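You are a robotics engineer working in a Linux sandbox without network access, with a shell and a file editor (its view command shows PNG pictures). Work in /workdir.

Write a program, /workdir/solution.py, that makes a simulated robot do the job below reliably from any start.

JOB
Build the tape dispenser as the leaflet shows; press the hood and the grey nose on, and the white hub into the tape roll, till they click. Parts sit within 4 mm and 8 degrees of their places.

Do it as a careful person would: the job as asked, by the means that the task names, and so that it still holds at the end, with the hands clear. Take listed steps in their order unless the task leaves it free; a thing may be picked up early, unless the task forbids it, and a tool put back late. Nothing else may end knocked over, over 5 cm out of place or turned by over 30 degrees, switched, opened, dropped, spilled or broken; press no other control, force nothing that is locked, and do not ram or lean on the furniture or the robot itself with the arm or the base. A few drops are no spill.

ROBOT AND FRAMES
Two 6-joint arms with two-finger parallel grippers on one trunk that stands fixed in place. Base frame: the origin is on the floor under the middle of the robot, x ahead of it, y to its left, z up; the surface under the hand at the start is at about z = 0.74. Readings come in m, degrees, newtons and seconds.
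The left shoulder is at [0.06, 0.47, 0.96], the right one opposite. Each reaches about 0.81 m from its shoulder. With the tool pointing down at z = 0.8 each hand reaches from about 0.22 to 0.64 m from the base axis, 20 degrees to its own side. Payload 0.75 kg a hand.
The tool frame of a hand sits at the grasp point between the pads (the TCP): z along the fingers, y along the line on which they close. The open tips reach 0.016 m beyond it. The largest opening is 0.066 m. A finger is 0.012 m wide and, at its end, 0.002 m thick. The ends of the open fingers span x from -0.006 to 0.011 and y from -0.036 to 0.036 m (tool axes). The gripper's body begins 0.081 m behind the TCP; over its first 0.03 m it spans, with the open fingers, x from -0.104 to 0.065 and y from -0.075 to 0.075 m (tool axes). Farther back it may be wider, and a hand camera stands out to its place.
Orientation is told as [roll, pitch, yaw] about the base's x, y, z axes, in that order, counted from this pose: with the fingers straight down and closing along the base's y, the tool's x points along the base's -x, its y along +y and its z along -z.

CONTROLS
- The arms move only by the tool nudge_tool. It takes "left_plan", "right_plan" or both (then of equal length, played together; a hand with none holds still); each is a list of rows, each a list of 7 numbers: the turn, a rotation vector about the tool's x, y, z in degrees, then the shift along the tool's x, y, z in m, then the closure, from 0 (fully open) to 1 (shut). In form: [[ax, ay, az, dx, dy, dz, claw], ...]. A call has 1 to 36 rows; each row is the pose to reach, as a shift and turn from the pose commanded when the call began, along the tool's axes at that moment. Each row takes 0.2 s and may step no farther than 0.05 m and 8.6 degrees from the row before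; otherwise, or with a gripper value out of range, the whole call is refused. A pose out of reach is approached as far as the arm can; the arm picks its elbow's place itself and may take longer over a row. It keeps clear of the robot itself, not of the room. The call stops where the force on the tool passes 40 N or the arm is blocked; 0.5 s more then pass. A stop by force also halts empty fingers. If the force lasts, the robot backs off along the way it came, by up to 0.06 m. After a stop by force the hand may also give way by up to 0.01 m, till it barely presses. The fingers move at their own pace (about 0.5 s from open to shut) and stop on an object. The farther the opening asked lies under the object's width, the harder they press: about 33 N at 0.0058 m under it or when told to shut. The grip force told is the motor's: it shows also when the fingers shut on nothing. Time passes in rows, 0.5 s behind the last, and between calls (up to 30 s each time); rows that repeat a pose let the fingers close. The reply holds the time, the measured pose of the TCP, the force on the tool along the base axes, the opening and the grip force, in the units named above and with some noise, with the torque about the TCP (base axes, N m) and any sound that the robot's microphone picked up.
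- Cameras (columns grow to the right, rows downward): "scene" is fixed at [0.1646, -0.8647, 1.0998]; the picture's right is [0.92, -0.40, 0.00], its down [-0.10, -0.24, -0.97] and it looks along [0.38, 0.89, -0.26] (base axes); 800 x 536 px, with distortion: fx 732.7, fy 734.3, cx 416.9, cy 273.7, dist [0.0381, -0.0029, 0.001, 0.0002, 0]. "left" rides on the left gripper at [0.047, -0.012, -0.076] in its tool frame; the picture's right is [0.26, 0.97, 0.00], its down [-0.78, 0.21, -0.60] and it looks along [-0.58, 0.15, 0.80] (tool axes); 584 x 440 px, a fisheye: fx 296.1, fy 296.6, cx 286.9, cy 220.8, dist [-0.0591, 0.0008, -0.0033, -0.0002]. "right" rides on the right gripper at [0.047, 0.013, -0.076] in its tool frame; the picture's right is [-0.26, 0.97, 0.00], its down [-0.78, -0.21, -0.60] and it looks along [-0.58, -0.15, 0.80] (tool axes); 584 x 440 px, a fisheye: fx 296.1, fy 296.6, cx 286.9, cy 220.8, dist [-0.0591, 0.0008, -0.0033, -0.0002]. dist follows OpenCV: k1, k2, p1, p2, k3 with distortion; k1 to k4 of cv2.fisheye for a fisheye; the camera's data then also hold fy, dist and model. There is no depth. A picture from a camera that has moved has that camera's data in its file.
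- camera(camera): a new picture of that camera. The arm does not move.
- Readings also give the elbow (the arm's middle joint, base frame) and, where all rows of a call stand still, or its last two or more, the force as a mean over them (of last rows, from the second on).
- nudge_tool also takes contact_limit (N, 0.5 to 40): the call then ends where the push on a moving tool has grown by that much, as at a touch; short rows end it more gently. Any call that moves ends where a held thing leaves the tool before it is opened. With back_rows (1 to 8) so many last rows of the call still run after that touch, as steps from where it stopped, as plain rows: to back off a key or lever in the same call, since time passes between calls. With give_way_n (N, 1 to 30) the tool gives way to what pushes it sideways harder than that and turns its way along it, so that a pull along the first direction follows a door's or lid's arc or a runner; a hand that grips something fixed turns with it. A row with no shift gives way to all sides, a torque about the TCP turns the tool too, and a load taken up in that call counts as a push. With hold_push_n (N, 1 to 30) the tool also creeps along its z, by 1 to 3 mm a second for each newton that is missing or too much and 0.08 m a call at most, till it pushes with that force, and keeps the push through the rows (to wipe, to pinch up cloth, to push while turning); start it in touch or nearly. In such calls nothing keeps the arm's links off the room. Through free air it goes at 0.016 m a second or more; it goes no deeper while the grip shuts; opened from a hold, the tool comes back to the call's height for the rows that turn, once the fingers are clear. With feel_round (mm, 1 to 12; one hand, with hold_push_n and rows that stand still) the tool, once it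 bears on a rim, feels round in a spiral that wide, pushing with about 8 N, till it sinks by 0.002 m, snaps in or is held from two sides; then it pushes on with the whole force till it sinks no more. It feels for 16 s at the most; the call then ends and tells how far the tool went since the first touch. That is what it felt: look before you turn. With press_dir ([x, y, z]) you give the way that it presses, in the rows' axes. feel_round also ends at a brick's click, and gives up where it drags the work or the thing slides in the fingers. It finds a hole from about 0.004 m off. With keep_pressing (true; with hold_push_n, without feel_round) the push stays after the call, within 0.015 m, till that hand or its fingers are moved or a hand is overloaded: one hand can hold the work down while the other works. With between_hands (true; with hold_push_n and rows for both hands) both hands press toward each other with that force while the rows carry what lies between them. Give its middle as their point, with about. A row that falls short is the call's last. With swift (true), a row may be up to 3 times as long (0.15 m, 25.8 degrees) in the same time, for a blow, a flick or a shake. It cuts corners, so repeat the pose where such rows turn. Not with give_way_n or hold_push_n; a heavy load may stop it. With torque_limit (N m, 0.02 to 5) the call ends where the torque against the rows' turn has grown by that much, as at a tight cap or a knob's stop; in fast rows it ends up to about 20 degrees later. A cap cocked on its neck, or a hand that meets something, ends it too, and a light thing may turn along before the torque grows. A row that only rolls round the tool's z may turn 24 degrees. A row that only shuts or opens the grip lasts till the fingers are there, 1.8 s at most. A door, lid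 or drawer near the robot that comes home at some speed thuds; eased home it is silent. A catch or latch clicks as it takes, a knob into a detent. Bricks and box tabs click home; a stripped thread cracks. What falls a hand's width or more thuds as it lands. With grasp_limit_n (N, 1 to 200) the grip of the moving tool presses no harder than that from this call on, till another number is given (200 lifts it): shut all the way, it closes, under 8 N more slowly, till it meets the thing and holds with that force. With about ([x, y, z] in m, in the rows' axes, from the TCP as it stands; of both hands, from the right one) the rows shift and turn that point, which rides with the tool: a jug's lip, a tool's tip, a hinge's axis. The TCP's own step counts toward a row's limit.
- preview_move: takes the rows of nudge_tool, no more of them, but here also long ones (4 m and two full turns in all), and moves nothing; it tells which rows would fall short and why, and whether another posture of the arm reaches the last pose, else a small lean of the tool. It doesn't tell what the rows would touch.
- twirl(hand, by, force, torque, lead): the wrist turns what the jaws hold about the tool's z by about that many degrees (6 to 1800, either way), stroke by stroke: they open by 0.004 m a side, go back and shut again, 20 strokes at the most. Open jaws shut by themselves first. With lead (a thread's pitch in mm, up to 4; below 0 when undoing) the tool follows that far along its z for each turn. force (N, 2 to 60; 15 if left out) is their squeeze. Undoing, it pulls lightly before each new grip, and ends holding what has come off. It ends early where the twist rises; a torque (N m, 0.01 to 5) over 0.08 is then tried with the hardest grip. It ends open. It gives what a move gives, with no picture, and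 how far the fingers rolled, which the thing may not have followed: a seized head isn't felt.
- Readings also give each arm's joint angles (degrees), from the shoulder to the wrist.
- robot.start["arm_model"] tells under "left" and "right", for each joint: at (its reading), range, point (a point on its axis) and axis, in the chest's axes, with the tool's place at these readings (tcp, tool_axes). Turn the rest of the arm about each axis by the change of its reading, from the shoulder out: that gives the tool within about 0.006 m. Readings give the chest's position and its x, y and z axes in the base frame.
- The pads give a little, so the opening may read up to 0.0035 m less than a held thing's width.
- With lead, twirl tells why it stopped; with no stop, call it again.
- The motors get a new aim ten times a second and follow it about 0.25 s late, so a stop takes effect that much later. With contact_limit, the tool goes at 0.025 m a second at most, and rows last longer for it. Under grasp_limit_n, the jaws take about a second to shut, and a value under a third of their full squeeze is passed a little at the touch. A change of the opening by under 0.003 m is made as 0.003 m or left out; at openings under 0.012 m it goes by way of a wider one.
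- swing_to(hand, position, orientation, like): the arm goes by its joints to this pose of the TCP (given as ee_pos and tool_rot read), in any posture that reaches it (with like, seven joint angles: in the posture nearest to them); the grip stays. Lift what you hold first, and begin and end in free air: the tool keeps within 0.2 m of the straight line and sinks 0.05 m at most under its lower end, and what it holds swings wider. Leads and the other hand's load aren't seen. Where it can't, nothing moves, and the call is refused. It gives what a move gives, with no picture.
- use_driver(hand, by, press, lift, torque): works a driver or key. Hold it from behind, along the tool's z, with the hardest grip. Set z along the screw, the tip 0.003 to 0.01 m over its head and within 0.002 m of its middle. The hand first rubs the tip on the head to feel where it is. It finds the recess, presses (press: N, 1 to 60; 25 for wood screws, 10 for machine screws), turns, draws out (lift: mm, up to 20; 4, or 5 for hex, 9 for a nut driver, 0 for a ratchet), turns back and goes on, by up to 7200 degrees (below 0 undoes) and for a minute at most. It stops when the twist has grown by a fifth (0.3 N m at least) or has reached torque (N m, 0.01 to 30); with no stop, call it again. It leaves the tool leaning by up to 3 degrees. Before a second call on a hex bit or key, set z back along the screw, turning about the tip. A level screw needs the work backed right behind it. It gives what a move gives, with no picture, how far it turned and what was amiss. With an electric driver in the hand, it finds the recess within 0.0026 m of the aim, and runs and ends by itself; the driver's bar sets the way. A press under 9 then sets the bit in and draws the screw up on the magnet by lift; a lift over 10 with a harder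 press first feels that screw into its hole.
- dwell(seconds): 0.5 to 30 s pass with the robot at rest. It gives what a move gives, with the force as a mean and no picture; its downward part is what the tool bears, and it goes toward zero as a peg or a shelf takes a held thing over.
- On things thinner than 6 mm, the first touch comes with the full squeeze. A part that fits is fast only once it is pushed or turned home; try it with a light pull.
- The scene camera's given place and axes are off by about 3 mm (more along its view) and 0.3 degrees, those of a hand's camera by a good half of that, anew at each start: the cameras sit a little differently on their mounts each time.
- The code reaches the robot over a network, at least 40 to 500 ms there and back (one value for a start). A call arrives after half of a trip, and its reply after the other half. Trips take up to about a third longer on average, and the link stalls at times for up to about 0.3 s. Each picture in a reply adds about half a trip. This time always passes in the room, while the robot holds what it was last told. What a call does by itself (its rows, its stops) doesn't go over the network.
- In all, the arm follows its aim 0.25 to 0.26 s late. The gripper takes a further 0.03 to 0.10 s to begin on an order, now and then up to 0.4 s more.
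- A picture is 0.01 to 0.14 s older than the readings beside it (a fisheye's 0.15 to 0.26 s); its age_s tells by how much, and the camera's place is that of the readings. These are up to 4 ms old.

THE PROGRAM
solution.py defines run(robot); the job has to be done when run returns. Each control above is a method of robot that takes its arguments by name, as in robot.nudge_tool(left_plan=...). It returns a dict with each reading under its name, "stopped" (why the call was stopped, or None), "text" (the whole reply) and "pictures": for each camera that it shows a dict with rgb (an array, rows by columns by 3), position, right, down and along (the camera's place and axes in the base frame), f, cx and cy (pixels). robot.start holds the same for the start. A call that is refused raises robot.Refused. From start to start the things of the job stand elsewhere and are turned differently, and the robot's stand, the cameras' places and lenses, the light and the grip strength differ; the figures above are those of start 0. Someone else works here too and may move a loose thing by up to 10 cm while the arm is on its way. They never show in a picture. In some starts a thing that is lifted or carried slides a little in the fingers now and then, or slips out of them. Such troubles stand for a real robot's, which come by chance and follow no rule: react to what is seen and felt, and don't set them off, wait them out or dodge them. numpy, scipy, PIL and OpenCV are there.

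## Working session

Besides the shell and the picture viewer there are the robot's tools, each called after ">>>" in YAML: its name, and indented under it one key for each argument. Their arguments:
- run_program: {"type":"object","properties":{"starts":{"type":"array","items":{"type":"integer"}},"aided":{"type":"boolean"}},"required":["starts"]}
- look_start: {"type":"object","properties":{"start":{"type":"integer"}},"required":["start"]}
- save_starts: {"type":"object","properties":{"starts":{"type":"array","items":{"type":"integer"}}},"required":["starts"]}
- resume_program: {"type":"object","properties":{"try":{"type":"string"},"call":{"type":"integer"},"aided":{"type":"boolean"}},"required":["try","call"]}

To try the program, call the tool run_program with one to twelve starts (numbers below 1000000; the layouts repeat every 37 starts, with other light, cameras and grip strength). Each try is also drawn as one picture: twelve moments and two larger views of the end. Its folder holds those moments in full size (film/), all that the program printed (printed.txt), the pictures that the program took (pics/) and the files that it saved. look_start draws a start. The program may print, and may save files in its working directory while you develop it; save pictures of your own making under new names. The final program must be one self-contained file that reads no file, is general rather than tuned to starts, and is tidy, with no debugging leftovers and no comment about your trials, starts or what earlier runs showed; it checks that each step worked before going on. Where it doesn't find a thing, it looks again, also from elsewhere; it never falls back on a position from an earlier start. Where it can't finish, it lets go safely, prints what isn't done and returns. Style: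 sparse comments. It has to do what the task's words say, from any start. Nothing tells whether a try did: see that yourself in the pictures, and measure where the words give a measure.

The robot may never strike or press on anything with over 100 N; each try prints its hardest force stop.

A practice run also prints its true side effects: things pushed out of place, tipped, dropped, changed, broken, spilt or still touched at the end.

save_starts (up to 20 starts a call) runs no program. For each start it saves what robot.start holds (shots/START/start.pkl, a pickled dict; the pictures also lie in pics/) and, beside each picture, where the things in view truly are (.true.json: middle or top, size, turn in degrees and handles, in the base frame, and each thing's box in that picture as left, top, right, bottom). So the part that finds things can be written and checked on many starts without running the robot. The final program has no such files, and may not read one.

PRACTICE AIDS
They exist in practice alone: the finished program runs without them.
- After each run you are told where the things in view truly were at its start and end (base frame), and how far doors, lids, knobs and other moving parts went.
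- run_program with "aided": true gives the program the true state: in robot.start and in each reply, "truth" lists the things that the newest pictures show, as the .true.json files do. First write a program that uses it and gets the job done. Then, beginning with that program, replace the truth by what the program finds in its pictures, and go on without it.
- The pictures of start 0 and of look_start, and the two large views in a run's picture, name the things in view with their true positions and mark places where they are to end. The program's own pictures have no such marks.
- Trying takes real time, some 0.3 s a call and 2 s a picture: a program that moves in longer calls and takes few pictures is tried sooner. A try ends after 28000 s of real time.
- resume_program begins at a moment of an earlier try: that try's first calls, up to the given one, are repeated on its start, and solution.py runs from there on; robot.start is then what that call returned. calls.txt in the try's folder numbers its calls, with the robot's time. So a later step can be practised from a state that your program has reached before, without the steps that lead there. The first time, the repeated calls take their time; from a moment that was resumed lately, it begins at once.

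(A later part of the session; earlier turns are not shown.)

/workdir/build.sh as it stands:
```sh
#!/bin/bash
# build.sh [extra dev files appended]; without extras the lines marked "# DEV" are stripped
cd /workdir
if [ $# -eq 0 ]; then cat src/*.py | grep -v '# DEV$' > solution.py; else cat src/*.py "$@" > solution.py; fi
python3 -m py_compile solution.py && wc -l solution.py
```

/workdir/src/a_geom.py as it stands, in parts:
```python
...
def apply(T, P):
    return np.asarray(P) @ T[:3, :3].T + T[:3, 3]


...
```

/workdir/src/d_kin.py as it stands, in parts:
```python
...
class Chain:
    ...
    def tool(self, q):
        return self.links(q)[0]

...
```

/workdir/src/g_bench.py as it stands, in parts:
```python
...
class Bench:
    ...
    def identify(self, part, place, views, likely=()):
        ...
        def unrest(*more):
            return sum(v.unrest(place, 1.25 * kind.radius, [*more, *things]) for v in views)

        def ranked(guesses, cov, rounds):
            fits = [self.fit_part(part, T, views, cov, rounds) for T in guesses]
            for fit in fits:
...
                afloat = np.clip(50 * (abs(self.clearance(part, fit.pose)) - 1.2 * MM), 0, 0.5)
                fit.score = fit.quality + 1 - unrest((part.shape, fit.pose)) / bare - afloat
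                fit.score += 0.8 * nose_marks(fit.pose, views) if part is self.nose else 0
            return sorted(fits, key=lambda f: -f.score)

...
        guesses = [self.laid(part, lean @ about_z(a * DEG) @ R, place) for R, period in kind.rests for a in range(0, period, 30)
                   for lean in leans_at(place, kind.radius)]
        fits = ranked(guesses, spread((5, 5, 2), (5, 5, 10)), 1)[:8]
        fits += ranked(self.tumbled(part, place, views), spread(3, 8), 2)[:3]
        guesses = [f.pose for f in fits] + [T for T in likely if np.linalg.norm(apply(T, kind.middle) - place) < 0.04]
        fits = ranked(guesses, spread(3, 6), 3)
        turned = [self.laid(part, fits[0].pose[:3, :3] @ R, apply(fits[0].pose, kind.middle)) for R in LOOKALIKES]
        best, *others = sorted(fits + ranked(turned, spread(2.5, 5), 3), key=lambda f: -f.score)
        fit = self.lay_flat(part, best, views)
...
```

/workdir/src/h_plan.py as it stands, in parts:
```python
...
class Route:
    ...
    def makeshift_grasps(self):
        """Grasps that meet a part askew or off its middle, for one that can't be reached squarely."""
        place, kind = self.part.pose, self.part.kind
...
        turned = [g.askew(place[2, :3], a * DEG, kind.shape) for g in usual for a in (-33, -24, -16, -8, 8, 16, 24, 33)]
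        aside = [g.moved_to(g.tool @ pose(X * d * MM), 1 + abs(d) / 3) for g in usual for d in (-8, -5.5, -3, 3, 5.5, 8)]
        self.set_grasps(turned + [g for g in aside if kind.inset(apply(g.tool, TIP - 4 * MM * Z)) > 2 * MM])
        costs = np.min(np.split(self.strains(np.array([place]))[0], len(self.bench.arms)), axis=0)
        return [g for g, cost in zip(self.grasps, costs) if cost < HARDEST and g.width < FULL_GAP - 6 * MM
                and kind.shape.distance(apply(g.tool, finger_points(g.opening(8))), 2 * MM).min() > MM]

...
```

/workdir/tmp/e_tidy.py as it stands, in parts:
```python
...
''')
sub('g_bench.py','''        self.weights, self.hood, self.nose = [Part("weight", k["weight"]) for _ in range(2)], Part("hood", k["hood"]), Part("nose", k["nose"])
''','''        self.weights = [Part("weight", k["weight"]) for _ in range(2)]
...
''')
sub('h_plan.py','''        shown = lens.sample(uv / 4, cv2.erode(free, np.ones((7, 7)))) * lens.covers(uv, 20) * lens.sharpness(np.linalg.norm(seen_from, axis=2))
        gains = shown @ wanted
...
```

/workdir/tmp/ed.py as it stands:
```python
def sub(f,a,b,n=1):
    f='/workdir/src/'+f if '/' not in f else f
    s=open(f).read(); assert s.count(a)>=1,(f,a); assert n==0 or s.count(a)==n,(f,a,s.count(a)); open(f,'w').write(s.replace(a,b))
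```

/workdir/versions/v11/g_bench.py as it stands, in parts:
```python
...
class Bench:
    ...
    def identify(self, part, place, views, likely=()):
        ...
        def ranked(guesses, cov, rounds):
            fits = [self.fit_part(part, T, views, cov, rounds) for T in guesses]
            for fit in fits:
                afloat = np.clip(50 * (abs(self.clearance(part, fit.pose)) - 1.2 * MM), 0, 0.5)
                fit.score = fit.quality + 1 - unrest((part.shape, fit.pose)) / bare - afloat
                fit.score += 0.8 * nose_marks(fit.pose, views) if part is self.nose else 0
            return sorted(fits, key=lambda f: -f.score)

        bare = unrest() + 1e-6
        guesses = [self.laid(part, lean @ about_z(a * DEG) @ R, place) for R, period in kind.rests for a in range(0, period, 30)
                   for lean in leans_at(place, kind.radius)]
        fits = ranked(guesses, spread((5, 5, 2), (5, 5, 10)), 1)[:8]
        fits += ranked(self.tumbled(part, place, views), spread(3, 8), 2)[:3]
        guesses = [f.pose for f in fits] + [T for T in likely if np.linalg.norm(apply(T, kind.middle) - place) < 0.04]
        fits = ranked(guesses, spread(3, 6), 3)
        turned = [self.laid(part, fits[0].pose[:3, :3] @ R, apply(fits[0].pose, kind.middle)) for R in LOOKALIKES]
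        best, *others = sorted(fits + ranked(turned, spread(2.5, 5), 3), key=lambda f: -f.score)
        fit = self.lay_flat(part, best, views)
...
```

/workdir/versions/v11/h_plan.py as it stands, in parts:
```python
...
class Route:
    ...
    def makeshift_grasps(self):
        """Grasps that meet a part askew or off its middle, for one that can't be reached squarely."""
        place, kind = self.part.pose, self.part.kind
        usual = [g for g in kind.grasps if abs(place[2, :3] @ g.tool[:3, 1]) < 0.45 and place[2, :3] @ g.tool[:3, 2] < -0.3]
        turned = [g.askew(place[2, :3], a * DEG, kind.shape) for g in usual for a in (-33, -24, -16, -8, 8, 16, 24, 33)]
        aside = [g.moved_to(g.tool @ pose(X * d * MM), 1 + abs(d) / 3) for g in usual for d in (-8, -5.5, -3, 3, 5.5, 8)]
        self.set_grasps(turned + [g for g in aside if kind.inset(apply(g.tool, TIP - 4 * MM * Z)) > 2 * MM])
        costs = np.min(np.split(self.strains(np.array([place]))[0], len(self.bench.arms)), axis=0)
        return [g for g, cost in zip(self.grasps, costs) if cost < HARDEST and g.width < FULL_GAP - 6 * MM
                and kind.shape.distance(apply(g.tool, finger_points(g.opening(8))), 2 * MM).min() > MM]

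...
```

```bash
cd /workdir && cat src/f_parts.py src/i_find.py
```

```text
# ---------------------------------------------------------------- parts and grasps

TIP = np.array([4.2, 0, 16.2]) * MM
FINGER_POINTS = [np.vstack([(P := f.solids[0].surface(3))[P[:, 2] > -8 * MM], f.solids[0].surface(7), f.solids[1].surface(12)])
                 for f in FINGERS]
BODY_POINTS = np.vstack([s.surface(16) for s in HAND.solids])
QUARTER_X, QUARTER_Y = (rot(axis * 90 * DEG) for axis in (X, Y))
HALF_X, HALF_Y, HALF_Z = (rot(axis * 180 * DEG) for axis in (X, Y, Z))
UPRIGHT = np.eye(3)
LOOKALIKES = [UPRIGHT, QUARTER_X, QUARTER_Y, QUARTER_Y.T, rot(Z * 90 * DEG), HALF_X, HALF_Y]


def finger_points(gap):
    return np.vstack([P + Y * sign * gap / 2 for P, sign in zip(FINGER_POINTS, SIGNS)])


def spins(axis, step):
    return [rot(axis * a * DEG) for a in range(0, 360, step)]


class Grasp:
    """The tool's pose in a part's frame. The finger tips reach so many mm past the spot."""

    def __init__(self, spot, closing, approach, width, past, cost=0.0):
        R = np.array([np.cross(closing, approach), closing, approach]).T
        self.tool = pose((np.array(spot) + approach * past) * MM - R @ TIP, R)
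        self.width = self.least = width * MM
        self.cost, self.turn, self.room = cost, None, np.inf

    def moved_to(self, tool, more=0.0):
        other = copy.copy(self)
        other.tool, other.cost = tool, self.cost + more
        return other

    def askew(self, axis, angle, shape):
        """The same grasp with the hand turned about an axis through the part, so that the pads meet it at an angle."""
        other = self.moved_to(pose(R=rot(axis * angle)) @ self.tool, 2 + (angle / (12 * DEG)) ** 2)
        other.width, other.least, other.turn = np.ptp(shape.points @ other.tool[:3, 1]), self.width, axis * angle
        return other

    def opening(self, room=14):
        return min(self.width + min(room, self.room) * MM, FULL_GAP)


def across(closing, width, spots, pasts=((6, 0),), cost=0.0, step=10):
    """Grasps on two parallel faces, from all round."""
    first = np.roll(closing, 1)
    return [Grasp(spot, sign * closing, R @ first, width, past, cost + more)
            for spot in spots for past, more in pasts for R in spins(closing, step) for sign in SIGNS]


def by_corners(size, inset, cost):
    """Shallow grasps on a block, with the finger tips only so far inside its nearest edges."""
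    core = np.array(size) / 2 - inset
    ways = [(closing, R @ rot(closing * 5 * DEG) @ np.roll(closing, 1)) for closing in (X, Y, Z) for R in spins(closing, 10)]
    return [Grasp(-np.clip(2.5 * approach, -1, 1) * core, sign * closing, approach, closing @ size, 0, cost)
            for closing, approach in ways for sign in SIGNS]


def round_rod(axis, width, spot, past, leans, step):
    """Grasps on a rod, leaning by so many degrees from its axis."""
    first = np.roll(axis, 1)
    return [Grasp(spot, R @ first, -rot(R @ first * lean * DEG) @ axis, width, past, cost)
            for R in spins(axis, step) for lean, cost in leans]


def by_horn(face, horn, lean, sign):
    """A grasp on a side plate that lies flat: one finger in its notch, the other on a sloping edge."""
    closing = rot(X * horn * 13 * DEG) @ Y * horn
    upward, middle = np.cross(X, closing) * horn, np.array([0, 3.75 * horn, 30.5]) + 8.3 * closing
    approach = face * np.cos(lean) * X + np.sin(lean) * upward
    grasp = Grasp(middle + face * (1.4 - 5 * abs(np.sin(lean))) * X, sign * closing, approach, 16.6, 0, 3 + 10 * lean ** 2)
    P = apply(grasp.tool, FINGERS[0].solids[0].surface(1))
    grasp.tool[:3, 3] += upward * ((middle * MM - P[np.abs(P[:, 0]) < 3 * MM]) @ upward).max()
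    grasp.least, grasp.room = 15 * MM, 3.2
    return grasp


class Kind:
    """A shape with its grasps, the turns that leave it the same, and the ways in which it can lie.
    Plainness: how well it should fit a picture. Twist: by how many degrees a picture may have it turn in the fingers."""

    def __init__(self, shape, paint, grasps, same, rests, stands=0, axis=None, load=0.0, plainness=0.45, twist=12):
        self.shape, self.paint, self.same, self.rests, self.stands, self.axis = shape, paint, same, rests, rests[:stands], axis
        self.load, self.plainness, self.twist = load, plainness, twist
        self.grasps = [g for g in grasps
                       if shape.distance(apply(g.tool, finger_points(g.width + 4 * MM)), 2 * MM).min() > 0.5 * MM]
        self.middle = (shape.points.min(0) + shape.points.max(0)) / 2
        self.radius = np.linalg.norm(shape.points - self.middle, axis=1).max()
        self.thickness, self.hull = np.ptp(shape.points, axis=0).min(), ConvexHull(shape.points).equations

    def inset(self, P):
        """How far points lie within its hull."""
        return -(P @ self.hull[:, :3].T + self.hull[:, 3]).max(-1)

    def sketches(self, poses):
        """Some of its outer edges, at each of the poses."""
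        edges = self.shape.edges
        edges = edges[(self.inset(edges[:, :3]) < 1.5 * MM) & ((edges[:, 6:9] * edges[:, 9:12]).sum(1) < 0.9)]
        edges = edges[np.linspace(0, len(edges) - 1, 40).astype(int)]
        return [np.c_[apply(T, edges[:, :3]), (edges[:, 3:12].reshape(-1, 3) @ T[:3, :3].T).reshape(-1, 9)].astype(np.float32)
                for T in poses]

    def tumbles(self):
        """Poses with its middle at the origin, turned in all ways that differ."""
        turns = random_turns(4000)
        return [pose(-R @ self.middle, R) for R in turns[np.einsum("nij,sji->ns", turns, self.same).argmax(1) == 0]]

    def lying(self, R, x, y, floor):
        """Its pose with its middle over a place, turned by R and resting on a level floor."""
        place = np.array([x, y, 0]) - R @ self.middle
        place[2] = floor - (self.shape.points @ R[2]).min()
        return pose(place, R)

    def turn_between(self, A, B):
        return min(np.linalg.norm(rotvec(A[:3, :3] @ R @ B[:3, :3].T)) for R in self.same)

    def spun_like(self, T, other):
        """A round part's pose, turned about its axis to be nearest to another."""
        if self.axis is None:
            return T
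        a, b = np.roll(self.axis, 1), np.roll(self.axis, 2)
        R = T[:3, :3].T @ other[:3, :3]
        return T @ pose(R=rot(self.axis * np.arctan2(b @ R @ a - a @ R @ b, a @ R @ a + b @ R @ b)))


def kinds():
    either = ((6, 0), (2.5, 0.7))
    axle = [grasp for end in (Z, -Z)
            for grasp in round_rod(end, 5.8, 21 * end, 3.2, [(0, 0), (12, 0.3), (-12, 0.3), (24, 1), (-24, 1)], 20)]
    rim = [Grasp(R @ (33, 0, 1.3), sign * Z, -R @ X, 16.6, 6) for R in spins(Z, 10) for sign in SIGNS]
    barrel = [grasp for a in range(40, 141, 10) for depth, more in ((4, 0), (2.3, 0.8))
              for grasp in round_rod(X, 14, (0, 0, 0), (depth - 3.5 * abs(np.cos(a * DEG))) / np.sin(a * DEG),
                                     [(a, abs(a - 90) / 60 + more)], 10)]
    horns = [by_horn(face, horn, lean * DEG, sign) for face, horn, sign in itertools.product(SIGNS, repeat=3)
             for lean in range(-40, 51, 10)]
    return dict(
        base=Kind(BASE, BLUE, [], [UPRIGHT], []),
        weight=Kind(WEIGHT, IRON, across(X, 40, [(0, 0, 9), (0, 0, -9)]) + across(Y, 24, [(0, 0, 9), (0, 0, -9)], cost=0.3)
                    + across(Z, 36, [(0, 0, 0)], cost=0.3) + by_corners((40, 24, 36), 9, 1.5),
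                    [UPRIGHT, HALF_X, HALF_Y, HALF_Z], [(UPRIGHT, 180), (QUARTER_X, 180), (QUARTER_Y, 180)], 2, load=2.6),
        hood=Kind(HOOD, BLUE, across(X, 48, [(0, 0, 14)]) + across(X, 48, [(0, -12, 14), (0, 12, 14)], cost=0.8),
                  [UPRIGHT], [(UPRIGHT, 360)], 1),
        nose=Kind(NOSE, GREY, across(X, 24.8, [(0, 0, 2)], either) + across(Y, 16.9, [(0, 0, 2)], either, cost=0.3)
                  + across(Z, 25, [(0, 0, 0)], either, cost=1), [UPRIGHT, HALF_Z],
                  [(QUARTER_X, 360), (UPRIGHT, 180), (QUARTER_Y, 360), (HALF_X, 180)], 2, plainness=0.35, twist=3),
        roller=Kind(ROLLER, YELLOW, barrel, [R @ flip for R in spins(X, 10) for flip in (UPRIGHT, HALF_Z)],
                    [(UPRIGHT, 180)], axis=X),
        plate=Kind(PLATE, BLUE, across(X, 6, [(0, 0, 14)]) + across(X, 6, [(0, y, 12) for y in (-14, 14)], cost=0.4)
                   + across(X, 6, [(0, y, 0) for y in (-26, 26)], cost=1.2) + horns, [UPRIGHT, HALF_Z], [(QUARTER_Y, 360)]),
        hub=Kind(HUB, WHITE, axle, spins(Z, 20), [(rot(X * a * DEG), 360) for a in (31, 155)], axis=Z),
        roll=Kind(ROLL, TAPE, [], [R @ flip for R in spins(Z, 20) for flip in (UPRIGHT, HALF_X)], [(UPRIGHT, 1)], axis=Z),
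        wheel=Kind(WHEEL, WHITE, axle + rim, spins(Z, 10), [(rot(X * a * DEG), 360) for a in (24, 90, 156)], axis=Z, load=0.8))


class Part:
    """Its pose in the work frame is None while unknown. Its grip is its pose in the tool that holds it."""

    def __init__(self, name, kind, place=None):
        self.name, self.kind, self.shape, self.pose = name, kind, kind.shape, place
        self.grip = self.grasp = self.seat = None
        self.sure, self.clicked, self.pushes, self.failed = place is not None, False, 0, []

    @property
    def middle(self):
        return apply(self.pose, self.kind.middle)


class Seat:
    """A part's place on its host. The part comes from above, over the last mm of depth with so many mm of play.
    It may be left to drop the very last mm. After so many tries it may have turned in the fingers."""

    def __init__(self, host, place, depth, play, clicks=False, drop=0, tries=3):
        self.host, self.place, self.clicks, self.tries = host, place, clicks, tries
        self.depth, self.play, self.drop = depth * MM, play * MM, drop * MM

    def goals(self, part):
        return [self.host.pose @ self.place @ pose(R=R) for R in part.kind.same]

    def home(self, part, place):
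        """The pose in this seat that is most like another."""
        return part.kind.spun_like(min(self.goals(part), key=lambda T: -np.trace(T[:3, :3].T @ place[:3, :3])), place)

    def miss(self, part, place):
        home = self.home(part, place)
        return difference(place, home, apply(home, part.kind.middle))

    def holds(self, part, place):
        """Whether the part lies in here at that pose, though it may have yet to click."""
        miss, room = self.miss(part, place), 0.6 * self.depth if self.clicks and not part.clicked else 3 * MM
        return np.hypot(*miss[:2]) < 3 * MM and abs(miss[2]) < room and np.linalg.norm(miss[3:]) < 6 * DEG


# ---------------------------------------------------------------- looking for things

CONVINCING = 0.85
CLEAR_LEAD = 0.15


class Failure(Exception):
    """The job can't go on."""


class Finder:
    def __init__(self, bench, planner):
        self.robot, self.bench, self.planner, self.views = bench.robot, bench, planner, []

    def get_bearings(self):
        """Finds the board and the leaflet, and how each arm and its camera truly stand."""
        robot, bench = self.robot, self.bench
        scene = View(robot.start["pictures"]["scene"])
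        origin = bench.find_board(scene)
        arms = [Arm(robot, side, HERE if origin is None else origin) for side in PARKED]
        hidden = origin is None
        if hidden:
            for arm in arms:
                arm.swing(arm.chain.solve(PARKED[arm.side]))
            scene = View(robot.camera(camera="scene")["pictures"]["scene"])
            origin = bench.find_board(scene)
        if origin is None:
            raise Failure("the work board is not in sight")
        bench.arms, bench.scene, self.views = arms, scene, [scene]
        bench.furniture = [(PLATFORM, inv(origin)), (NEIGHBOURS, HERE)]
        for arm in arms:
            arm.to_work = inv(origin)
        for arm in arms:
            view = arm.picture() if hidden else arm.place_view(View(robot.start["pictures"][arm.side]))
            bench.align_camera(arm, [view])
            view.pose = arm.tool @ arm.mount
            self.views += [view] * bench.locate(arm, view)
        scene.others = bench.clutter()
        bench.find_leaflet(self.views)
        for arm in arms:
            arm.swing(arm.chain.solve(PARKED[arm.side]))

    def look_from(self, arm, tool):
        self.planner.make_room(arm)
        self.planner.travel(arm, tool, gap=FULL_GAP)
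        view = self.bench.look(arm)
        return [view] * view.located

    def look_round(self, place, distance, across=None, turn=0.0):
        """Pictures of a place from two sides."""
        arm = min(self.bench.arms, key=lambda a: np.linalg.norm(a.shoulder - place))
        self.planner.make_room(arm)
        outward, views = unit((place - arm.shoulder) * (1, 1, 0)), []
        across = about_z(turn) @ (np.cross(Z, outward) if across is None else across)
        for sign in SIGNS:
            tool = self.planner.viewpoint(arm, place, distance, sign * 0.7 * across + 0.2 * outward - Z)
            views += [] if tool is None else self.look_from(arm, tool)
        return views

    def survey(self, near=None):
        """Takes picture after picture, each from where most of the table is yet unseen. Yields how much that was."""
        bench, last = self.bench, None
        P = bench.floor_grid(20)[0]
        wanted = 0.25 + 0.75 * (BOARD.distance(P, 0.1) < 0.07)
        if near is not None:
            wanted += 10 * np.exp(-((P - near)[:, :2] ** 2).sum(1) / 0.1 ** 2)
        wanted *= np.all([shape.distance(apply(inv(T), P)) > 0 for shape, T in bench.furniture], axis=0) / wanted.sum()
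        views = list(self.views)
        for _ in range(14):
            for view in views:
                wanted *= 0.3 ** bench.sight(view, P)
            options = [(*self.planner.lookout(arm, P, wanted), arm) for arm in bench.arms]
            tool, gain, last = max(options, key=lambda option: option[1] * (1.5 if option[2] is last else 1))
            if tool is None:
                return
            views = self.look_from(last, tool)
            self.views += views
            trace('survey', last.side, round(gain, 3), round(wanted.sum(), 3), len(views))  # DEV
            yield gain

    def candidates(self, part):
        fits = [self.bench.identify(part, place, self.views) for place in self.bench.suspects(part, self.views, 3)]
        trace(part.name, 'candidates', [(round(f.score, 2), round(f.quality, 2), (apply(f.pose, part.kind.middle) * 1e3).round()) for f in fits if f])  # DEV
        return sorted((f for f in fits if f and f.score > 0.65 * CONVINCING), key=lambda f: -f.score)

    def take_stock(self, parts):
        bench = self.bench
        for gain in self.survey():
            if gain < 0.035:
                break
        for arm in bench.arms:
            bench.align_camera(arm, [view for view in self.views if view.arm is arm])
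        if not bench.leaflet_gap(np.zeros(3)):
            bench.find_leaflet(self.views)
        for part in parts:
            part.pose = next((fit.pose for fit in self.candidates(part)), None)

    def inspect(self, part, guesses=(), turn=0.0):
        """Looks at the place of a part from near by. Tells whether it is there."""
        bench, place = self.bench, part.middle
        lengthwise = part.pose[:3, 2] if part is bench.nose and abs(part.pose[2, 2]) < 0.7 else None
        views, likely = [], [part.pose, *guesses]
        for more in (0, 90 * DEG):
            views += self.look_round(place, 0.125 + part.kind.radius, lengthwise, turn + more)
            if views and bench.leaflet_gap(place) < part.kind.radius:
                bench.find_leaflet(views)
            fit = bench.identify(part, place, views, likely)
            trace(' inspect', part.name, len(views), fit and (round(fit.score, 2), round(fit.lead, 2), round(fit.quality, 2), fit.count, fmt(difference(fit.pose, part.pose, place))))  # DEV
            if len(views) > 1 and (not fit or fit.score < 0.65 * CONVINCING or fit.lead > CLEAR_LEAD):
                break
            likely += [fit.pose] if fit else []
        expected = fit and any(np.linalg.norm(apply(fit.pose, part.kind.middle) - apply(T, part.kind.middle)) < 3 * MM
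                               for T in (part.pose, *guesses))
        part.sure = fit is not None and (fit.score > CONVINCING or fit.quality > (0.42 if expected else 0.55))
        part.pose = fit.pose if part.sure else None
        self.views += views
        return part.sure

    def search(self, part, near, guesses):
        """Looks farther and farther round a place, till something is much like the part."""
        tried = []
        for _ in itertools.chain([None], self.survey(near)):
            for fit in self.candidates(part)[:2]:
                if fit.score > CONVINCING:
                    part.pose = fit.pose
                    return
                if all(np.linalg.norm(place - fit.pose[:3, 3]) > 8 * MM for place in tried):
                    part.pose = fit.pose
                    tried.append(fit.pose[:3, 3])
                    if self.inspect(part, guesses):
                        return

    def find(self, part, guesses=()):
        """Looks for a part where it was last, then elsewhere, till it is sure."""
        for attempt in range(5):
            self.views, near = [], None if part.pose is None else part.middle
            if near is None or not self.inspect(part, guesses, attempt * 60 * DEG):
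                self.views.append(self.bench.look_on())
                self.search(part, near, guesses)
            if part.sure:
                return
        raise Failure(f"the {part.name} is not to be found")
```

```bash
cd /workdir && ls versions && cat tmp/ed.py && cd tmp && python3 - <<'EOF'
from ed import sub
sub('h_plan.py', """        usual = [g for g in kind.grasps if abs(place[2, :3] @ g.tool[:3, 1]) < 0.45 and place[2, :3] @ g.tool[:3, 2] < -0.3]
""", """        usual = [g for g in kind.grasps if g.least == g.width
                 and abs(place[2, :3] @ g.tool[:3, 1]) < 0.45 and place[2, :3] @ g.tool[:3, 2] < -0.3]
""")
sub('g_bench.py', """            for fit in fits:
                afloat =""", """            for fit in fits:
                fit.quality *= all(np.linalg.norm(apply(fit.pose, kind.middle) - m) > 0.8 * kind.thickness for m in twins)
                afloat =""")
sub('g_bench.py', """        bare = unrest() + 1e-6
""", """        bare, twins = unrest() + 1e-6, [p.middle for p in self.built if p.kind is kind and p is not part]
""")
EOF
cd .. && diff -r src versions/v11
```

```text
v1
v10
v11
v1b
v2
v3
v4
v5
v6
v7
v8
v9
def sub(f,a,b,n=1):
    f='/workdir/src/'+f if '/' not in f else f
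    s=open(f).read(); assert s.count(a)>=1,(f,a); assert n==0 or s.count(a)==n,(f,a,s.count(a)); open(f,'w').write(s.replace(a,b))
diff -r src/g_bench.py versions/v11/g_bench.py
311d310
<                 fit.quality *= all(np.linalg.norm(apply(fit.pose, kind.middle) - m) > 0.8 * kind.thickness for m in twins)
317c316
<         bare, twins = unrest() + 1e-6, [p.middle for p in self.built if p.kind is kind and p is not part]
---
>         bare = unrest() + 1e-6
diff -r src/h_plan.py versions/v11/h_plan.py
206,207c206
<         usual = [g for g in kind.grasps if g.least == g.width
<                  and abs(place[2, :3] @ g.tool[:3, 1]) < 0.45 and place[2, :3] @ g.tool[:3, 2] < -0.3]
---
>         usual = [g for g in kind.grasps if abs(place[2, :3] @ g.tool[:3, 1]) < 0.45 and place[2, :3] @ g.tool[:3, 2] < -0.3]
```

```bash
cd /workdir && ./build.sh && grep -n -i -E "trace|MOVES|DEV\b|open\(|pickle|truth|\.save|imwrite|start [0-9]|run [0-9]" solution.py; awk 'length>130' solution.py | wc -l; python3 -m pyflakes solution.py 2>&1 | head; head -40 solution.py; grep -n "print(" solution.py; grep -c "#" solution.py
```

```text
2346 solution.py
873:            steps = list(itertools.takewhile(lambda T: np.trace(T[:3, :3]) > -0.7,
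937:        """Moves through joint angles a row apart. In free air it learns from what it falls short."""
1205:        return part.kind.spun_like(min(self.goals(part), key=lambda T: -np.trace(T[:3, :3].T @ place[:3, :3])), place)
1355:            moves = np.array([motion(step, tcp) for step in draws])
1356:            view.pose = inv(moves[view.colour_match(*self.marks, moves).argmax()]) @ guess
0
python3.13: No module named pyflakes
"""Builds the tape dispenser with two arms, guided by shape models fitted to the camera pictures."""
import contextlib
import copy
import itertools

import cv2
import numpy as np
from scipy.linalg import block_diag
from scipy.ndimage import gaussian_filter1d
from scipy.spatial import ConvexHull
from scipy.spatial.transform import Rotation

MM = 1e-3
DEG = np.pi / 180
X, Y, Z = np.eye(3)


# ---------------------------------------------------------------- poses

def unit(v):
    v = np.asarray(v, float)
    return v / np.maximum(np.linalg.norm(v, axis=-1, keepdims=True), 1e-12)


def skew(v):
    return np.array([[0, -v[2], v[1]], [v[2], 0, -v[0]], [-v[1], v[0], 0]])


def rot(v):
    angle = np.linalg.norm(v)
    if angle < 1e-12:
        return np.eye(3)
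    k = skew(np.asarray(v) / angle)
    return np.eye(3) + np.sin(angle) * k + (1 - np.cos(angle)) * k @ k


def rotvec(R):
    return Rotation.from_matrix(R[:3, :3]).as_rotvec()


2204:                print(f"The {part.name} has fallen.")
2301:                print(f"Trying again, as {trouble}.")
2343:        print(f"Stopping, as {reason}.")
2346:    print("Not done: " + ", ".join(left) + "." if left else "The tape dispenser is built.")
20
```

>>> run_program:
  starts: [257,258,259,260,261,262,263,264,265,266,267,268]

```text
start 257: the program ran to its end; ended at 736 s after 355 calls; force stops 0; side effects: none; picture: runs/030_start257/film.png
truly, at the start (base frame, m): side plate middle [0.486, 0.2, 0.792], turned -90.0 degrees; iron weight middle [0.589, -0.272, 0.767], turned -50.0 degrees; side plate middle [0.534, 0.2, 0.792], turned -90.0 degrees; iron weight middle [0.631, -0.191, 0.752], turned 41.0 degrees; guide roller middle [0.38, -0.086, 0.76], turned -90.0 degrees; tape hub middle [0.385, 0.05, 0.778], turned -90.0 degrees; weight hood middle [0.348, -0.343, 0.768], turned -29.0 degrees; grey tape nose middle [0.288, -0.216, 0.748], turned 179.0 degrees; new tape roll middle [0.385, 0.19, 0.779], turned -90.0 degrees; dispenser work board middle [0.46, -0.02, 0.758], turned -90.0 degrees; dispenser base middle [0.5, -0.02, 0.76], turned -90.0 degrees
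truly, at the end (base frame, m): side plate middle [0.482, 0.021, 0.796], turned -90.0 degrees; side plate middle [0.52, 0.02, 0.796], turned -90.0 degrees; guide roller middle [0.499, -0.059, 0.805], turned -91.0 degrees; tape hub middle [0.5, 0.021, 0.824], turned 90.0 degrees; weight hood middle [0.501, -0.075, 0.792], turned -90.0 degrees; grey tape nose middle [0.501, -0.093, 0.81], turned -91.0 degrees; new tape roll middle [0.5, 0.021, 0.824], turned 90.0 degrees; bright steel tab middle [0.625, -0.481, 0.764], turned -90.0 degrees; black plastic sleeve middle [0.625, -0.517, 0.761], turned -90.0 degrees; rusty reject tab middle [0.625, -0.553, 0.764], turned -90.0 degrees; bright steel tab middle [0.625, -0.589, 0.764], turned -90.0 degrees
The tape dispenser is built.

start 258: the program ran to its end; ended at 701 s after 374 calls; force stops 0; side effects: none; picture: runs/030_start258/film.png
truly, at the start (base frame, m): side plate middle [0.536, 0.2, 0.792], turned -90.0 degrees; iron weight middle [0.637, 0.073, 0.767], turned -161.0 degrees; side plate middle [0.584, 0.2, 0.792], turned -90.0 degrees; iron weight middle [0.658, -0.244, 0.765], turned -120.0 degrees; guide roller middle [0.43, -0.086, 0.76], turned -90.0 degrees; tape hub middle [0.435, 0.05, 0.778], turned -90.0 degrees; weight hood middle [0.423, -0.354, 0.767], turned 94.0 degrees; grey tape nose middle [0.568, -0.309, 0.757], turned 6.0 degrees; new tape roll middle [0.435, 0.19, 0.779], turned -90.0 degrees; dispenser work board middle [0.51, -0.02, 0.758], turned -90.0 degrees; dispenser base middle [0.55, -0.02, 0.76], turned -90.0 degrees
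truly, at the end (base frame, m): side plate middle [0.532, 0.023, 0.796], turned -90.0 degrees; side plate middle [0.57, 0.023, 0.796], turned -90.0 degrees; guide roller middle [0.55, -0.057, 0.805], turned -90.0 degrees; tape hub middle [0.552, 0.023, 0.824], turned 90.0 degrees; weight hood middle [0.551, -0.073, 0.792], turned -90.0 degrees; grey tape nose middle [0.551, -0.091, 0.81], turned -89.0 degrees; new tape roll middle [0.552, 0.023, 0.824], turned 90.0 degrees
The tape dispenser is built.

start 259: the program ran to its end; ended at 716 s after 336 calls; force stops 0; side effects: none; picture: runs/030_start259/film.png
truly, at the start (base frame, m): side plate middle [0.536, 0.15, 0.792], turned -90.0 degrees; iron weight middle [0.644, -0.369, 0.767], turned -148.0 degrees; side plate middle [0.584, 0.15, 0.792], turned -90.0 degrees; iron weight middle [0.644, -0.014, 0.767], turned 92.0 degrees; guide roller middle [0.43, -0.136, 0.76], turned -90.0 degrees; tape hub middle [0.435, 0.0, 0.778], turned -90.0 degrees; weight hood middle [0.53, -0.366, 0.77], turned 180.0 degrees; grey tape nose middle [0.378, -0.308, 0.757], turned -19.0 degrees; new tape roll middle [0.435, 0.14, 0.779], turned -90.0 degrees; dispenser work board middle [0.51, -0.07, 0.758], turned -90.0 degrees; dispenser base middle [0.55, -0.07, 0.76], turned -90.0 degrees
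truly, at the end (base frame, m): side plate middle [0.532, -0.027, 0.796], turned -90.0 degrees; side plate middle [0.57, -0.026, 0.796], turned -90.0 degrees; guide roller middle [0.551, -0.107, 0.805], turned -90.0 degrees; tape hub middle [0.55, -0.027, 0.824], turned 90.0 degrees; weight hood middle [0.551, -0.123, 0.792], turned -91.0 degrees; grey tape nose middle [0.551, -0.141, 0.81], turned -91.0 degrees; new tape roll middle [0.55, -0.027, 0.824], turned 90.0 degrees
The tape dispenser is built.

start 260: the program ran to its end; ended at 843 s after 358 calls; force stops 2, the hardest at 40 N; side effects: none; picture: runs/030_start260/film.png
truly, at the start (base frame, m): side plate middle [0.486, 0.3, 0.792], turned -90.0 degrees; iron weight middle [0.576, 0.018, 0.767], turned -178.0 degrees; side plate middle [0.534, 0.3, 0.792], turned -90.0 degrees; iron weight middle [0.618, -0.135, 0.763], turned 75.0 degrees; guide roller middle [0.38, 0.015, 0.76], turned -90.0 degrees; tape hub middle [0.385, 0.15, 0.778], turned -90.0 degrees; weight hood middle [0.429, -0.184, 0.77], turned 60.0 degrees; grey tape nose middle [0.507, -0.276, 0.748], turned 10.0 degrees; new tape roll middle [0.385, 0.29, 0.779], turned -90.0 degrees; dispenser work board middle [0.46, 0.08, 0.758], turned -90.0 degrees; dispenser base middle [0.5, 0.08, 0.76], turned -90.0 degrees
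truly, at the end (base frame, m): side plate middle [0.482, 0.123, 0.796], turned -90.0 degrees; side plate middle [0.52, 0.123, 0.796], turned -90.0 degrees; guide roller middle [0.5, 0.042, 0.805], turned -90.0 degrees; tape hub middle [0.5, 0.123, 0.824], turned 91.0 degrees; weight hood middle [0.501, 0.027, 0.792], turned -90.0 degrees; grey tape nose middle [0.501, 0.009, 0.81], turned -90.0 degrees; new tape roll middle [0.5, 0.123, 0.824], turned 91.0 degrees
Trying again, as the left arm was stopped on its way.
Trying again, as the left arm was stopped on its way.
The tape dispenser is built.

start 261: the program ran to its end; ended at 716 s after 339 calls; force stops 0; side effects: none; picture: runs/030_start261/film.png
truly, at the start (base frame, m): side plate middle [0.536, 0.15, 0.792], turned -90.0 degrees; iron weight middle [0.607, -0.406, 0.758], turned 102.0 degrees; side plate middle [0.584, 0.15, 0.792], turned -90.0 degrees; iron weight middle [0.621, -0.21, 0.767], turned -35.0 degrees; guide roller middle [0.43, -0.135, 0.76], turned -90.0 degrees; tape hub middle [0.435, 0.0, 0.778], turned -90.0 degrees; weight hood middle [0.499, -0.311, 0.77], turned 168.0 degrees; grey tape nose middle [0.374, -0.131, 0.757], turned 0.0 degrees; new tape roll middle [0.435, 0.14, 0.779], turned -90.0 degrees; dispenser work board middle [0.51, -0.07, 0.758], turned -90.0 degrees; dispenser base middle [0.55, -0.07, 0.76], turned -90.0 degrees
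truly, at the end (base frame, m): side plate middle [0.532, -0.027, 0.796], turned -90.0 degrees; side plate middle [0.57, -0.027, 0.796], turned -90.0 degrees; guide roller middle [0.552, -0.107, 0.805], turned -91.0 degrees; tape hub middle [0.551, -0.027, 0.824], turned 90.0 degrees; weight hood middle [0.551, -0.123, 0.792], turned -90.0 degrees; grey tape nose middle [0.551, -0.141, 0.81], turned -90.0 degrees; new tape roll middle [0.551, -0.027, 0.824], turned 90.0 degrees
The tape dispenser is built.

start 262: the program ran to its end; ended at 716 s after 343 calls; force stops 0; side effects: none; picture: runs/030_start262/film.png
truly, at the start (base frame, m): side plate middle [0.486, 0.25, 0.792], turned -90.0 degrees; iron weight middle [0.633, -0.265, 0.752], turned -31.0 degrees; side plate middle [0.534, 0.25, 0.792], turned -90.0 degrees; iron weight middle [0.623, -0.176, 0.758], turned -158.0 degrees; guide roller middle [0.38, -0.035, 0.76], turned -90.0 degrees; tape hub middle [0.385, 0.1, 0.778], turned -90.0 degrees; weight hood middle [0.366, -0.18, 0.77], turned 121.0 degrees; grey tape nose middle [0.297, 0.087, 0.748], turned -130.0 degrees; new tape roll middle [0.385, 0.24, 0.779], turned -90.0 degrees; dispenser work board middle [0.46, 0.03, 0.758], turned -90.0 degrees; dispenser base middle [0.5, 0.03, 0.76], turned -90.0 degrees
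truly, at the end (base frame, m): side plate middle [0.481, 0.073, 0.796], turned -90.0 degrees; side plate middle [0.518, 0.073, 0.796], turned -89.0 degrees; guide roller middle [0.498, -0.007, 0.805], turned -89.0 degrees; tape hub middle [0.499, 0.073, 0.824], turned 91.0 degrees; weight hood middle [0.5, -0.023, 0.792], turned -90.0 degrees; grey tape nose middle [0.5, -0.041, 0.81], turned -89.0 degrees; new tape roll middle [0.499, 0.073, 0.824], turned 91.0 degrees; black plastic sleeve middle [0.625, -0.467, 0.761], turned -90.0 degrees
The tape dispenser is built.

start 263: the program ran to its end; ended at 654 s after 330 calls; force stops 0; side effects: none; picture: runs/030_start263/film.png
truly, at the start (base frame, m): side plate middle [0.436, 0.3, 0.792], turned -90.0 degrees; iron weight middle [0.53, 0.199, 0.767], turned 50.0 degrees; side plate middle [0.484, 0.3, 0.792], turned -90.0 degrees; iron weight middle [0.536, -0.015, 0.767], turned 29.0 degrees; guide roller middle [0.33, 0.014, 0.76], turned -90.0 degrees; tape hub middle [0.335, 0.15, 0.778], turned -90.0 degrees; weight hood middle [0.37, -0.102, 0.77], turned -107.0 degrees; grey tape nose middle [0.446, -0.277, 0.748], turned 119.0 degrees; new tape roll middle [0.335, 0.29, 0.779], turned -90.0 degrees; dispenser base middle [0.45, 0.08, 0.76], turned -90.0 degrees; dispenser work board middle [0.41, 0.08, 0.758], turned -90.0 degrees; tape dispenser leaflet middle [0.734, 0.133, 0.873], turned -92.0 degrees
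truly, at the end (base frame, m): side plate middle [0.431, 0.123, 0.796], turned -90.0 degrees; side plate middle [0.47, 0.123, 0.796], turned -90.0 degrees; guide roller middle [0.448, 0.043, 0.805], turned -90.0 degrees; tape hub middle [0.449, 0.123, 0.824], turned 90.0 degrees; weight hood middle [0.45, 0.026, 0.792], turned -90.0 degrees; grey tape nose middle [0.45, 0.008, 0.81], turned -90.0 degrees; new tape roll middle [0.449, 0.123, 0.824], turned 90.0 degrees; blue pack middle [0.58, -0.62, 0.755], turned -90.0 degrees
The tape dispenser is built.

start 264: the program ran to its end; ended at 662 s after 345 calls; force stops 0; side effects: none; picture: runs/030_start264/film.png
truly, at the start (base frame, m): side plate middle [0.486, 0.2, 0.792], turned -90.0 degrees; iron weight middle [0.572, -0.043, 0.767], turned 152.0 degrees; side plate middle [0.534, 0.2, 0.792], turned -90.0 degrees; iron weight middle [0.616, -0.209, 0.758], turned -179.0 degrees; guide roller middle [0.38, -0.085, 0.76], turned -90.0 degrees; tape hub middle [0.385, 0.05, 0.778], turned -90.0 degrees; weight hood middle [0.459, -0.205, 0.77], turned 96.0 degrees; grey tape nose middle [0.308, -0.253, 0.753], turned -179.0 degrees; new tape roll middle [0.385, 0.19, 0.779], turned -90.0 degrees; dispenser base middle [0.5, -0.02, 0.76], turned -90.0 degrees; dispenser work board middle [0.46, -0.02, 0.758], turned -90.0 degrees; tape dispenser leaflet middle [0.751, 0.061, 0.873], turned -92.0 degrees
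truly, at the end (base frame, m): side plate middle [0.481, 0.022, 0.796], turned -90.0 degrees; side plate middle [0.519, 0.023, 0.796], turned -90.0 degrees; guide roller middle [0.499, -0.058, 0.805], turned -90.0 degrees; tape hub middle [0.5, 0.023, 0.824], turned 90.0 degrees; weight hood middle [0.501, -0.074, 0.792], turned -90.0 degrees; grey tape nose middle [0.501, -0.092, 0.81], turned -90.0 degrees; new tape roll middle [0.5, 0.023, 0.824], turned 90.0 degrees; bright steel tab middle [0.625, -0.481, 0.764], turned -90.0 degrees; black plastic sleeve middle [0.625, -0.517, 0.761], turned -90.0 degrees; rusty reject tab middle [0.625, -0.553, 0.764], turned -90.0 degrees
The tape dispenser is built.

start 265: the program ran to its end; ended at 780 s after 345 calls; force stops 1, the hardest at 40 N; side effects: none; picture: runs/030_start265/film.png
truly, at the start (base frame, m): side plate middle [0.486, 0.25, 0.792], turned -90.0 degrees; iron weight middle [0.621, -0.067, 0.763], turned 66.0 degrees; side plate middle [0.534, 0.25, 0.792], turned -90.0 degrees; iron weight middle [0.625, -0.135, 0.758], turned 14.0 degrees; guide roller middle [0.38, -0.035, 0.76], turned -90.0 degrees; tape hub middle [0.385, 0.1, 0.778], turned -90.0 degrees; weight hood middle [0.31, -0.189, 0.768], turned 146.0 degrees; grey tape nose middle [0.479, -0.177, 0.757], turned 25.0 degrees; new tape roll middle [0.385, 0.24, 0.779], turned -90.0 degrees; dispenser work board middle [0.46, 0.03, 0.758], turned -90.0 degrees; dispenser base middle [0.5, 0.03, 0.76], turned -90.0 degrees; tape dispenser leaflet middle [0.777, 0.01, 0.873], turned -87.0 degrees
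truly, at the end (base frame, m): side plate middle [0.48, 0.071, 0.796], turned -90.0 degrees; side plate middle [0.518, 0.071, 0.796], turned -90.0 degrees; guide roller middle [0.499, -0.008, 0.805], turned -89.0 degrees; tape hub middle [0.499, 0.071, 0.824], turned 90.0 degrees; weight hood middle [0.499, -0.024, 0.792], turned -89.0 degrees; grey tape nose middle [0.499, -0.042, 0.81], turned -90.0 degrees; new tape roll middle [0.499, 0.071, 0.824], turned 90.0 degrees; black plastic sleeve middle [0.625, -0.467, 0.761], turned -90.0 degrees
The tape dispenser is built.

start 266: the program ran to its end; ended at 728 s after 355 calls; force stops 1, the hardest at 40 N; side effects: none; picture: runs/030_start266/film.png
truly, at the start (base frame, m): side plate middle [0.486, 0.25, 0.792], turned -90.0 degrees; iron weight middle [0.592, -0.036, 0.767], turned 47.0 degrees; side plate middle [0.534, 0.25, 0.792], turned -90.0 degrees; iron weight middle [0.548, -0.27, 0.767], turned -21.0 degrees; guide roller middle [0.38, -0.035, 0.76], turned -90.0 degrees; tape hub middle [0.385, 0.1, 0.778], turned -90.0 degrees; weight hood middle [0.361, -0.183, 0.77], turned 95.0 degrees; grey tape nose middle [0.382, 0.017, 0.757], turned 128.0 degrees; new tape roll middle [0.385, 0.24, 0.779], turned -90.0 degrees; dispenser work board middle [0.46, 0.03, 0.758], turned -90.0 degrees; dispenser base middle [0.5, 0.03, 0.76], turned -90.0 degrees
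truly, at the end (base frame, m): side plate middle [0.48, 0.071, 0.796], turned -90.0 degrees; side plate middle [0.518, 0.071, 0.796], turned -90.0 degrees; guide roller middle [0.5, -0.009, 0.805], turned -91.0 degrees; tape hub middle [0.498, 0.071, 0.824], turned 90.0 degrees; weight hood middle [0.499, -0.025, 0.792], turned -90.0 degrees; grey tape nose middle [0.499, -0.043, 0.81], turned -90.0 degrees; new tape roll middle [0.498, 0.071, 0.824], turned 90.0 degrees; black plastic sleeve middle [0.625, -0.467, 0.761], turned -90.0 degrees; bright steel tab middle [0.625, -0.431, 0.764], turned -90.0 degrees
Trying again, as the right arm was stopped on its way.
The tape dispenser is built.

start 267: the program ran to its end; ended at 652 s after 355 calls; force stops 0; side effects: none; picture: runs/030_start267/film.png
truly, at the start (base frame, m): side plate middle [0.486, 0.2, 0.792], turned -90.0 degrees; iron weight middle [0.619, -0.162, 0.763], turned -105.0 degrees; side plate middle [0.534, 0.2, 0.792], turned -90.0 degrees; iron weight middle [0.598, -0.057, 0.767], turned 66.0 degrees; guide roller middle [0.38, -0.085, 0.76], turned -90.0 degrees; tape hub middle [0.385, 0.05, 0.778], turned -90.0 degrees; weight hood middle [0.303, -0.116, 0.767], turned -42.0 degrees; grey tape nose middle [0.358, -0.258, 0.757], turned 35.0 degrees; new tape roll middle [0.385, 0.19, 0.779], turned -90.0 degrees; dispenser work board middle [0.46, -0.02, 0.758], turned -90.0 degrees; dispenser base middle [0.5, -0.02, 0.76], turned -90.0 degrees
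truly, at the end (base frame, m): side plate middle [0.481, 0.022, 0.796], turned -90.0 degrees; side plate middle [0.519, 0.022, 0.796], turned -90.0 degrees; guide roller middle [0.499, -0.058, 0.805], turned -90.0 degrees; tape hub middle [0.499, 0.023, 0.824], turned 90.0 degrees; weight hood middle [0.5, -0.074, 0.792], turned -90.0 degrees; grey tape nose middle [0.5, -0.092, 0.81], turned -90.0 degrees; new tape roll middle [0.499, 0.023, 0.824], turned 90.0 degrees; bright steel tab middle [0.625, -0.481, 0.764], turned -90.0 degrees; black plastic sleeve middle [0.625, -0.517, 0.761], turned -90.0 degrees; rusty reject tab middle [0.625, -0.553, 0.764], turned -90.0 degrees
The tape dispenser is built.

start 268: the program ran to its end; ended at 717 s after 404 calls; force stops 3, the hardest at 40 N; side effects: none; picture: runs/030_start268/film.png
truly, at the start (base frame, m): side plate middle [0.536, 0.2, 0.792], turned -90.0 degrees; iron weight middle [0.631, -0.228, 0.767], turned -31.0 degrees; side plate middle [0.584, 0.2, 0.792], turned -90.0 degrees; iron weight middle [0.644, -0.296, 0.767], turned -19.0 degrees; guide roller middle [0.43, -0.085, 0.76], turned -90.0 degrees; tape hub middle [0.435, 0.05, 0.778], turned -90.0 degrees; weight hood middle [0.5, -0.262, 0.77], turned 99.0 degrees; grey tape nose middle [0.401, -0.177, 0.757], turned -33.0 degrees; new tape roll middle [0.435, 0.19, 0.779], turned -90.0 degrees; dispenser work board middle [0.51, -0.02, 0.758], turned -90.0 degrees; dispenser base middle [0.55, -0.02, 0.76], turned -90.0 degrees
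truly, at the end (base frame, m): side plate middle [0.532, 0.023, 0.796], turned -90.0 degrees; side plate middle [0.57, 0.023, 0.796], turned -89.0 degrees; guide roller middle [0.552, -0.056, 0.805], turned -90.0 degrees; tape hub middle [0.551, 0.023, 0.824], turned 91.0 degrees; weight hood middle [0.551, -0.073, 0.792], turned -90.0 degrees; grey tape nose middle [0.551, -0.091, 0.81], turned -90.0 degrees; new tape roll middle [0.551, 0.023, 0.824], turned 91.0 degrees
Trying again, as the weight does not go in.
The tape dispenser is built.
```

```bash
cd /workdir && mkdir -p versions/v12 && cp src/* versions/v12/ && cp solution.py versions/v12/solution_final.py.txt && ls runs/030_start260 && cat tmp/calls.py && for s in 260 265 266 268; do echo == $s; grep -n -i -E "stop|thud|crack" runs/030_start$s/calls.txt | cut -c1-260 | head; done; head -5 runs/030_start260/calls.txt | cut -c1-300
```

```text
calls.txt
film
film.png
pics
printed.txt
solution.py
"""calls.py RUN a b | stops : summary of calls"""
from dev import *
D=pickle.load(open(glob.glob(f'../runs/{sys.argv[1]}')[0]+'/log.pkl','rb')); L=D['log']
sel=[i for i,l in enumerate(L) if l[2].get('stopped')] if sys.argv[2]=='stops' else range(int(sys.argv[2])-1,int(sys.argv[3]))
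for i in sel:
    n,k,r=L[i]
    if n=='camera': print(i+1,'camera',k['camera']); continue
    side='left' if 'left_plan' in k or k.get('hand')=='left' else 'right'; plan=k.get(side+'_plan')
    print(i+1,n[:5],side[0],plan and len(plan),plan and np.array(plan[-1])*[1,1,1,1e3,1e3,1e3,1],'q',np.array(r[side+'_joint angles'])[[0,1,3,4,5,6]].round(1),'F',r[side+'_contact_force'],'z %.4f'%r[side+'_ee_pos'][2],'gap',r[side+'_finger_gap'],r.get('heard',''),str(r['stopped'] or '')[:int(sys.argv[4]) if len(sys.argv)>4 else 60])
== 260
== 265
== 266
== 268
1 8.2 s swing_to
2 10.9 s swing_to
3 14.9 s nudge_tool
4 15.3 s camera
5 19.0 s nudge_tool
```

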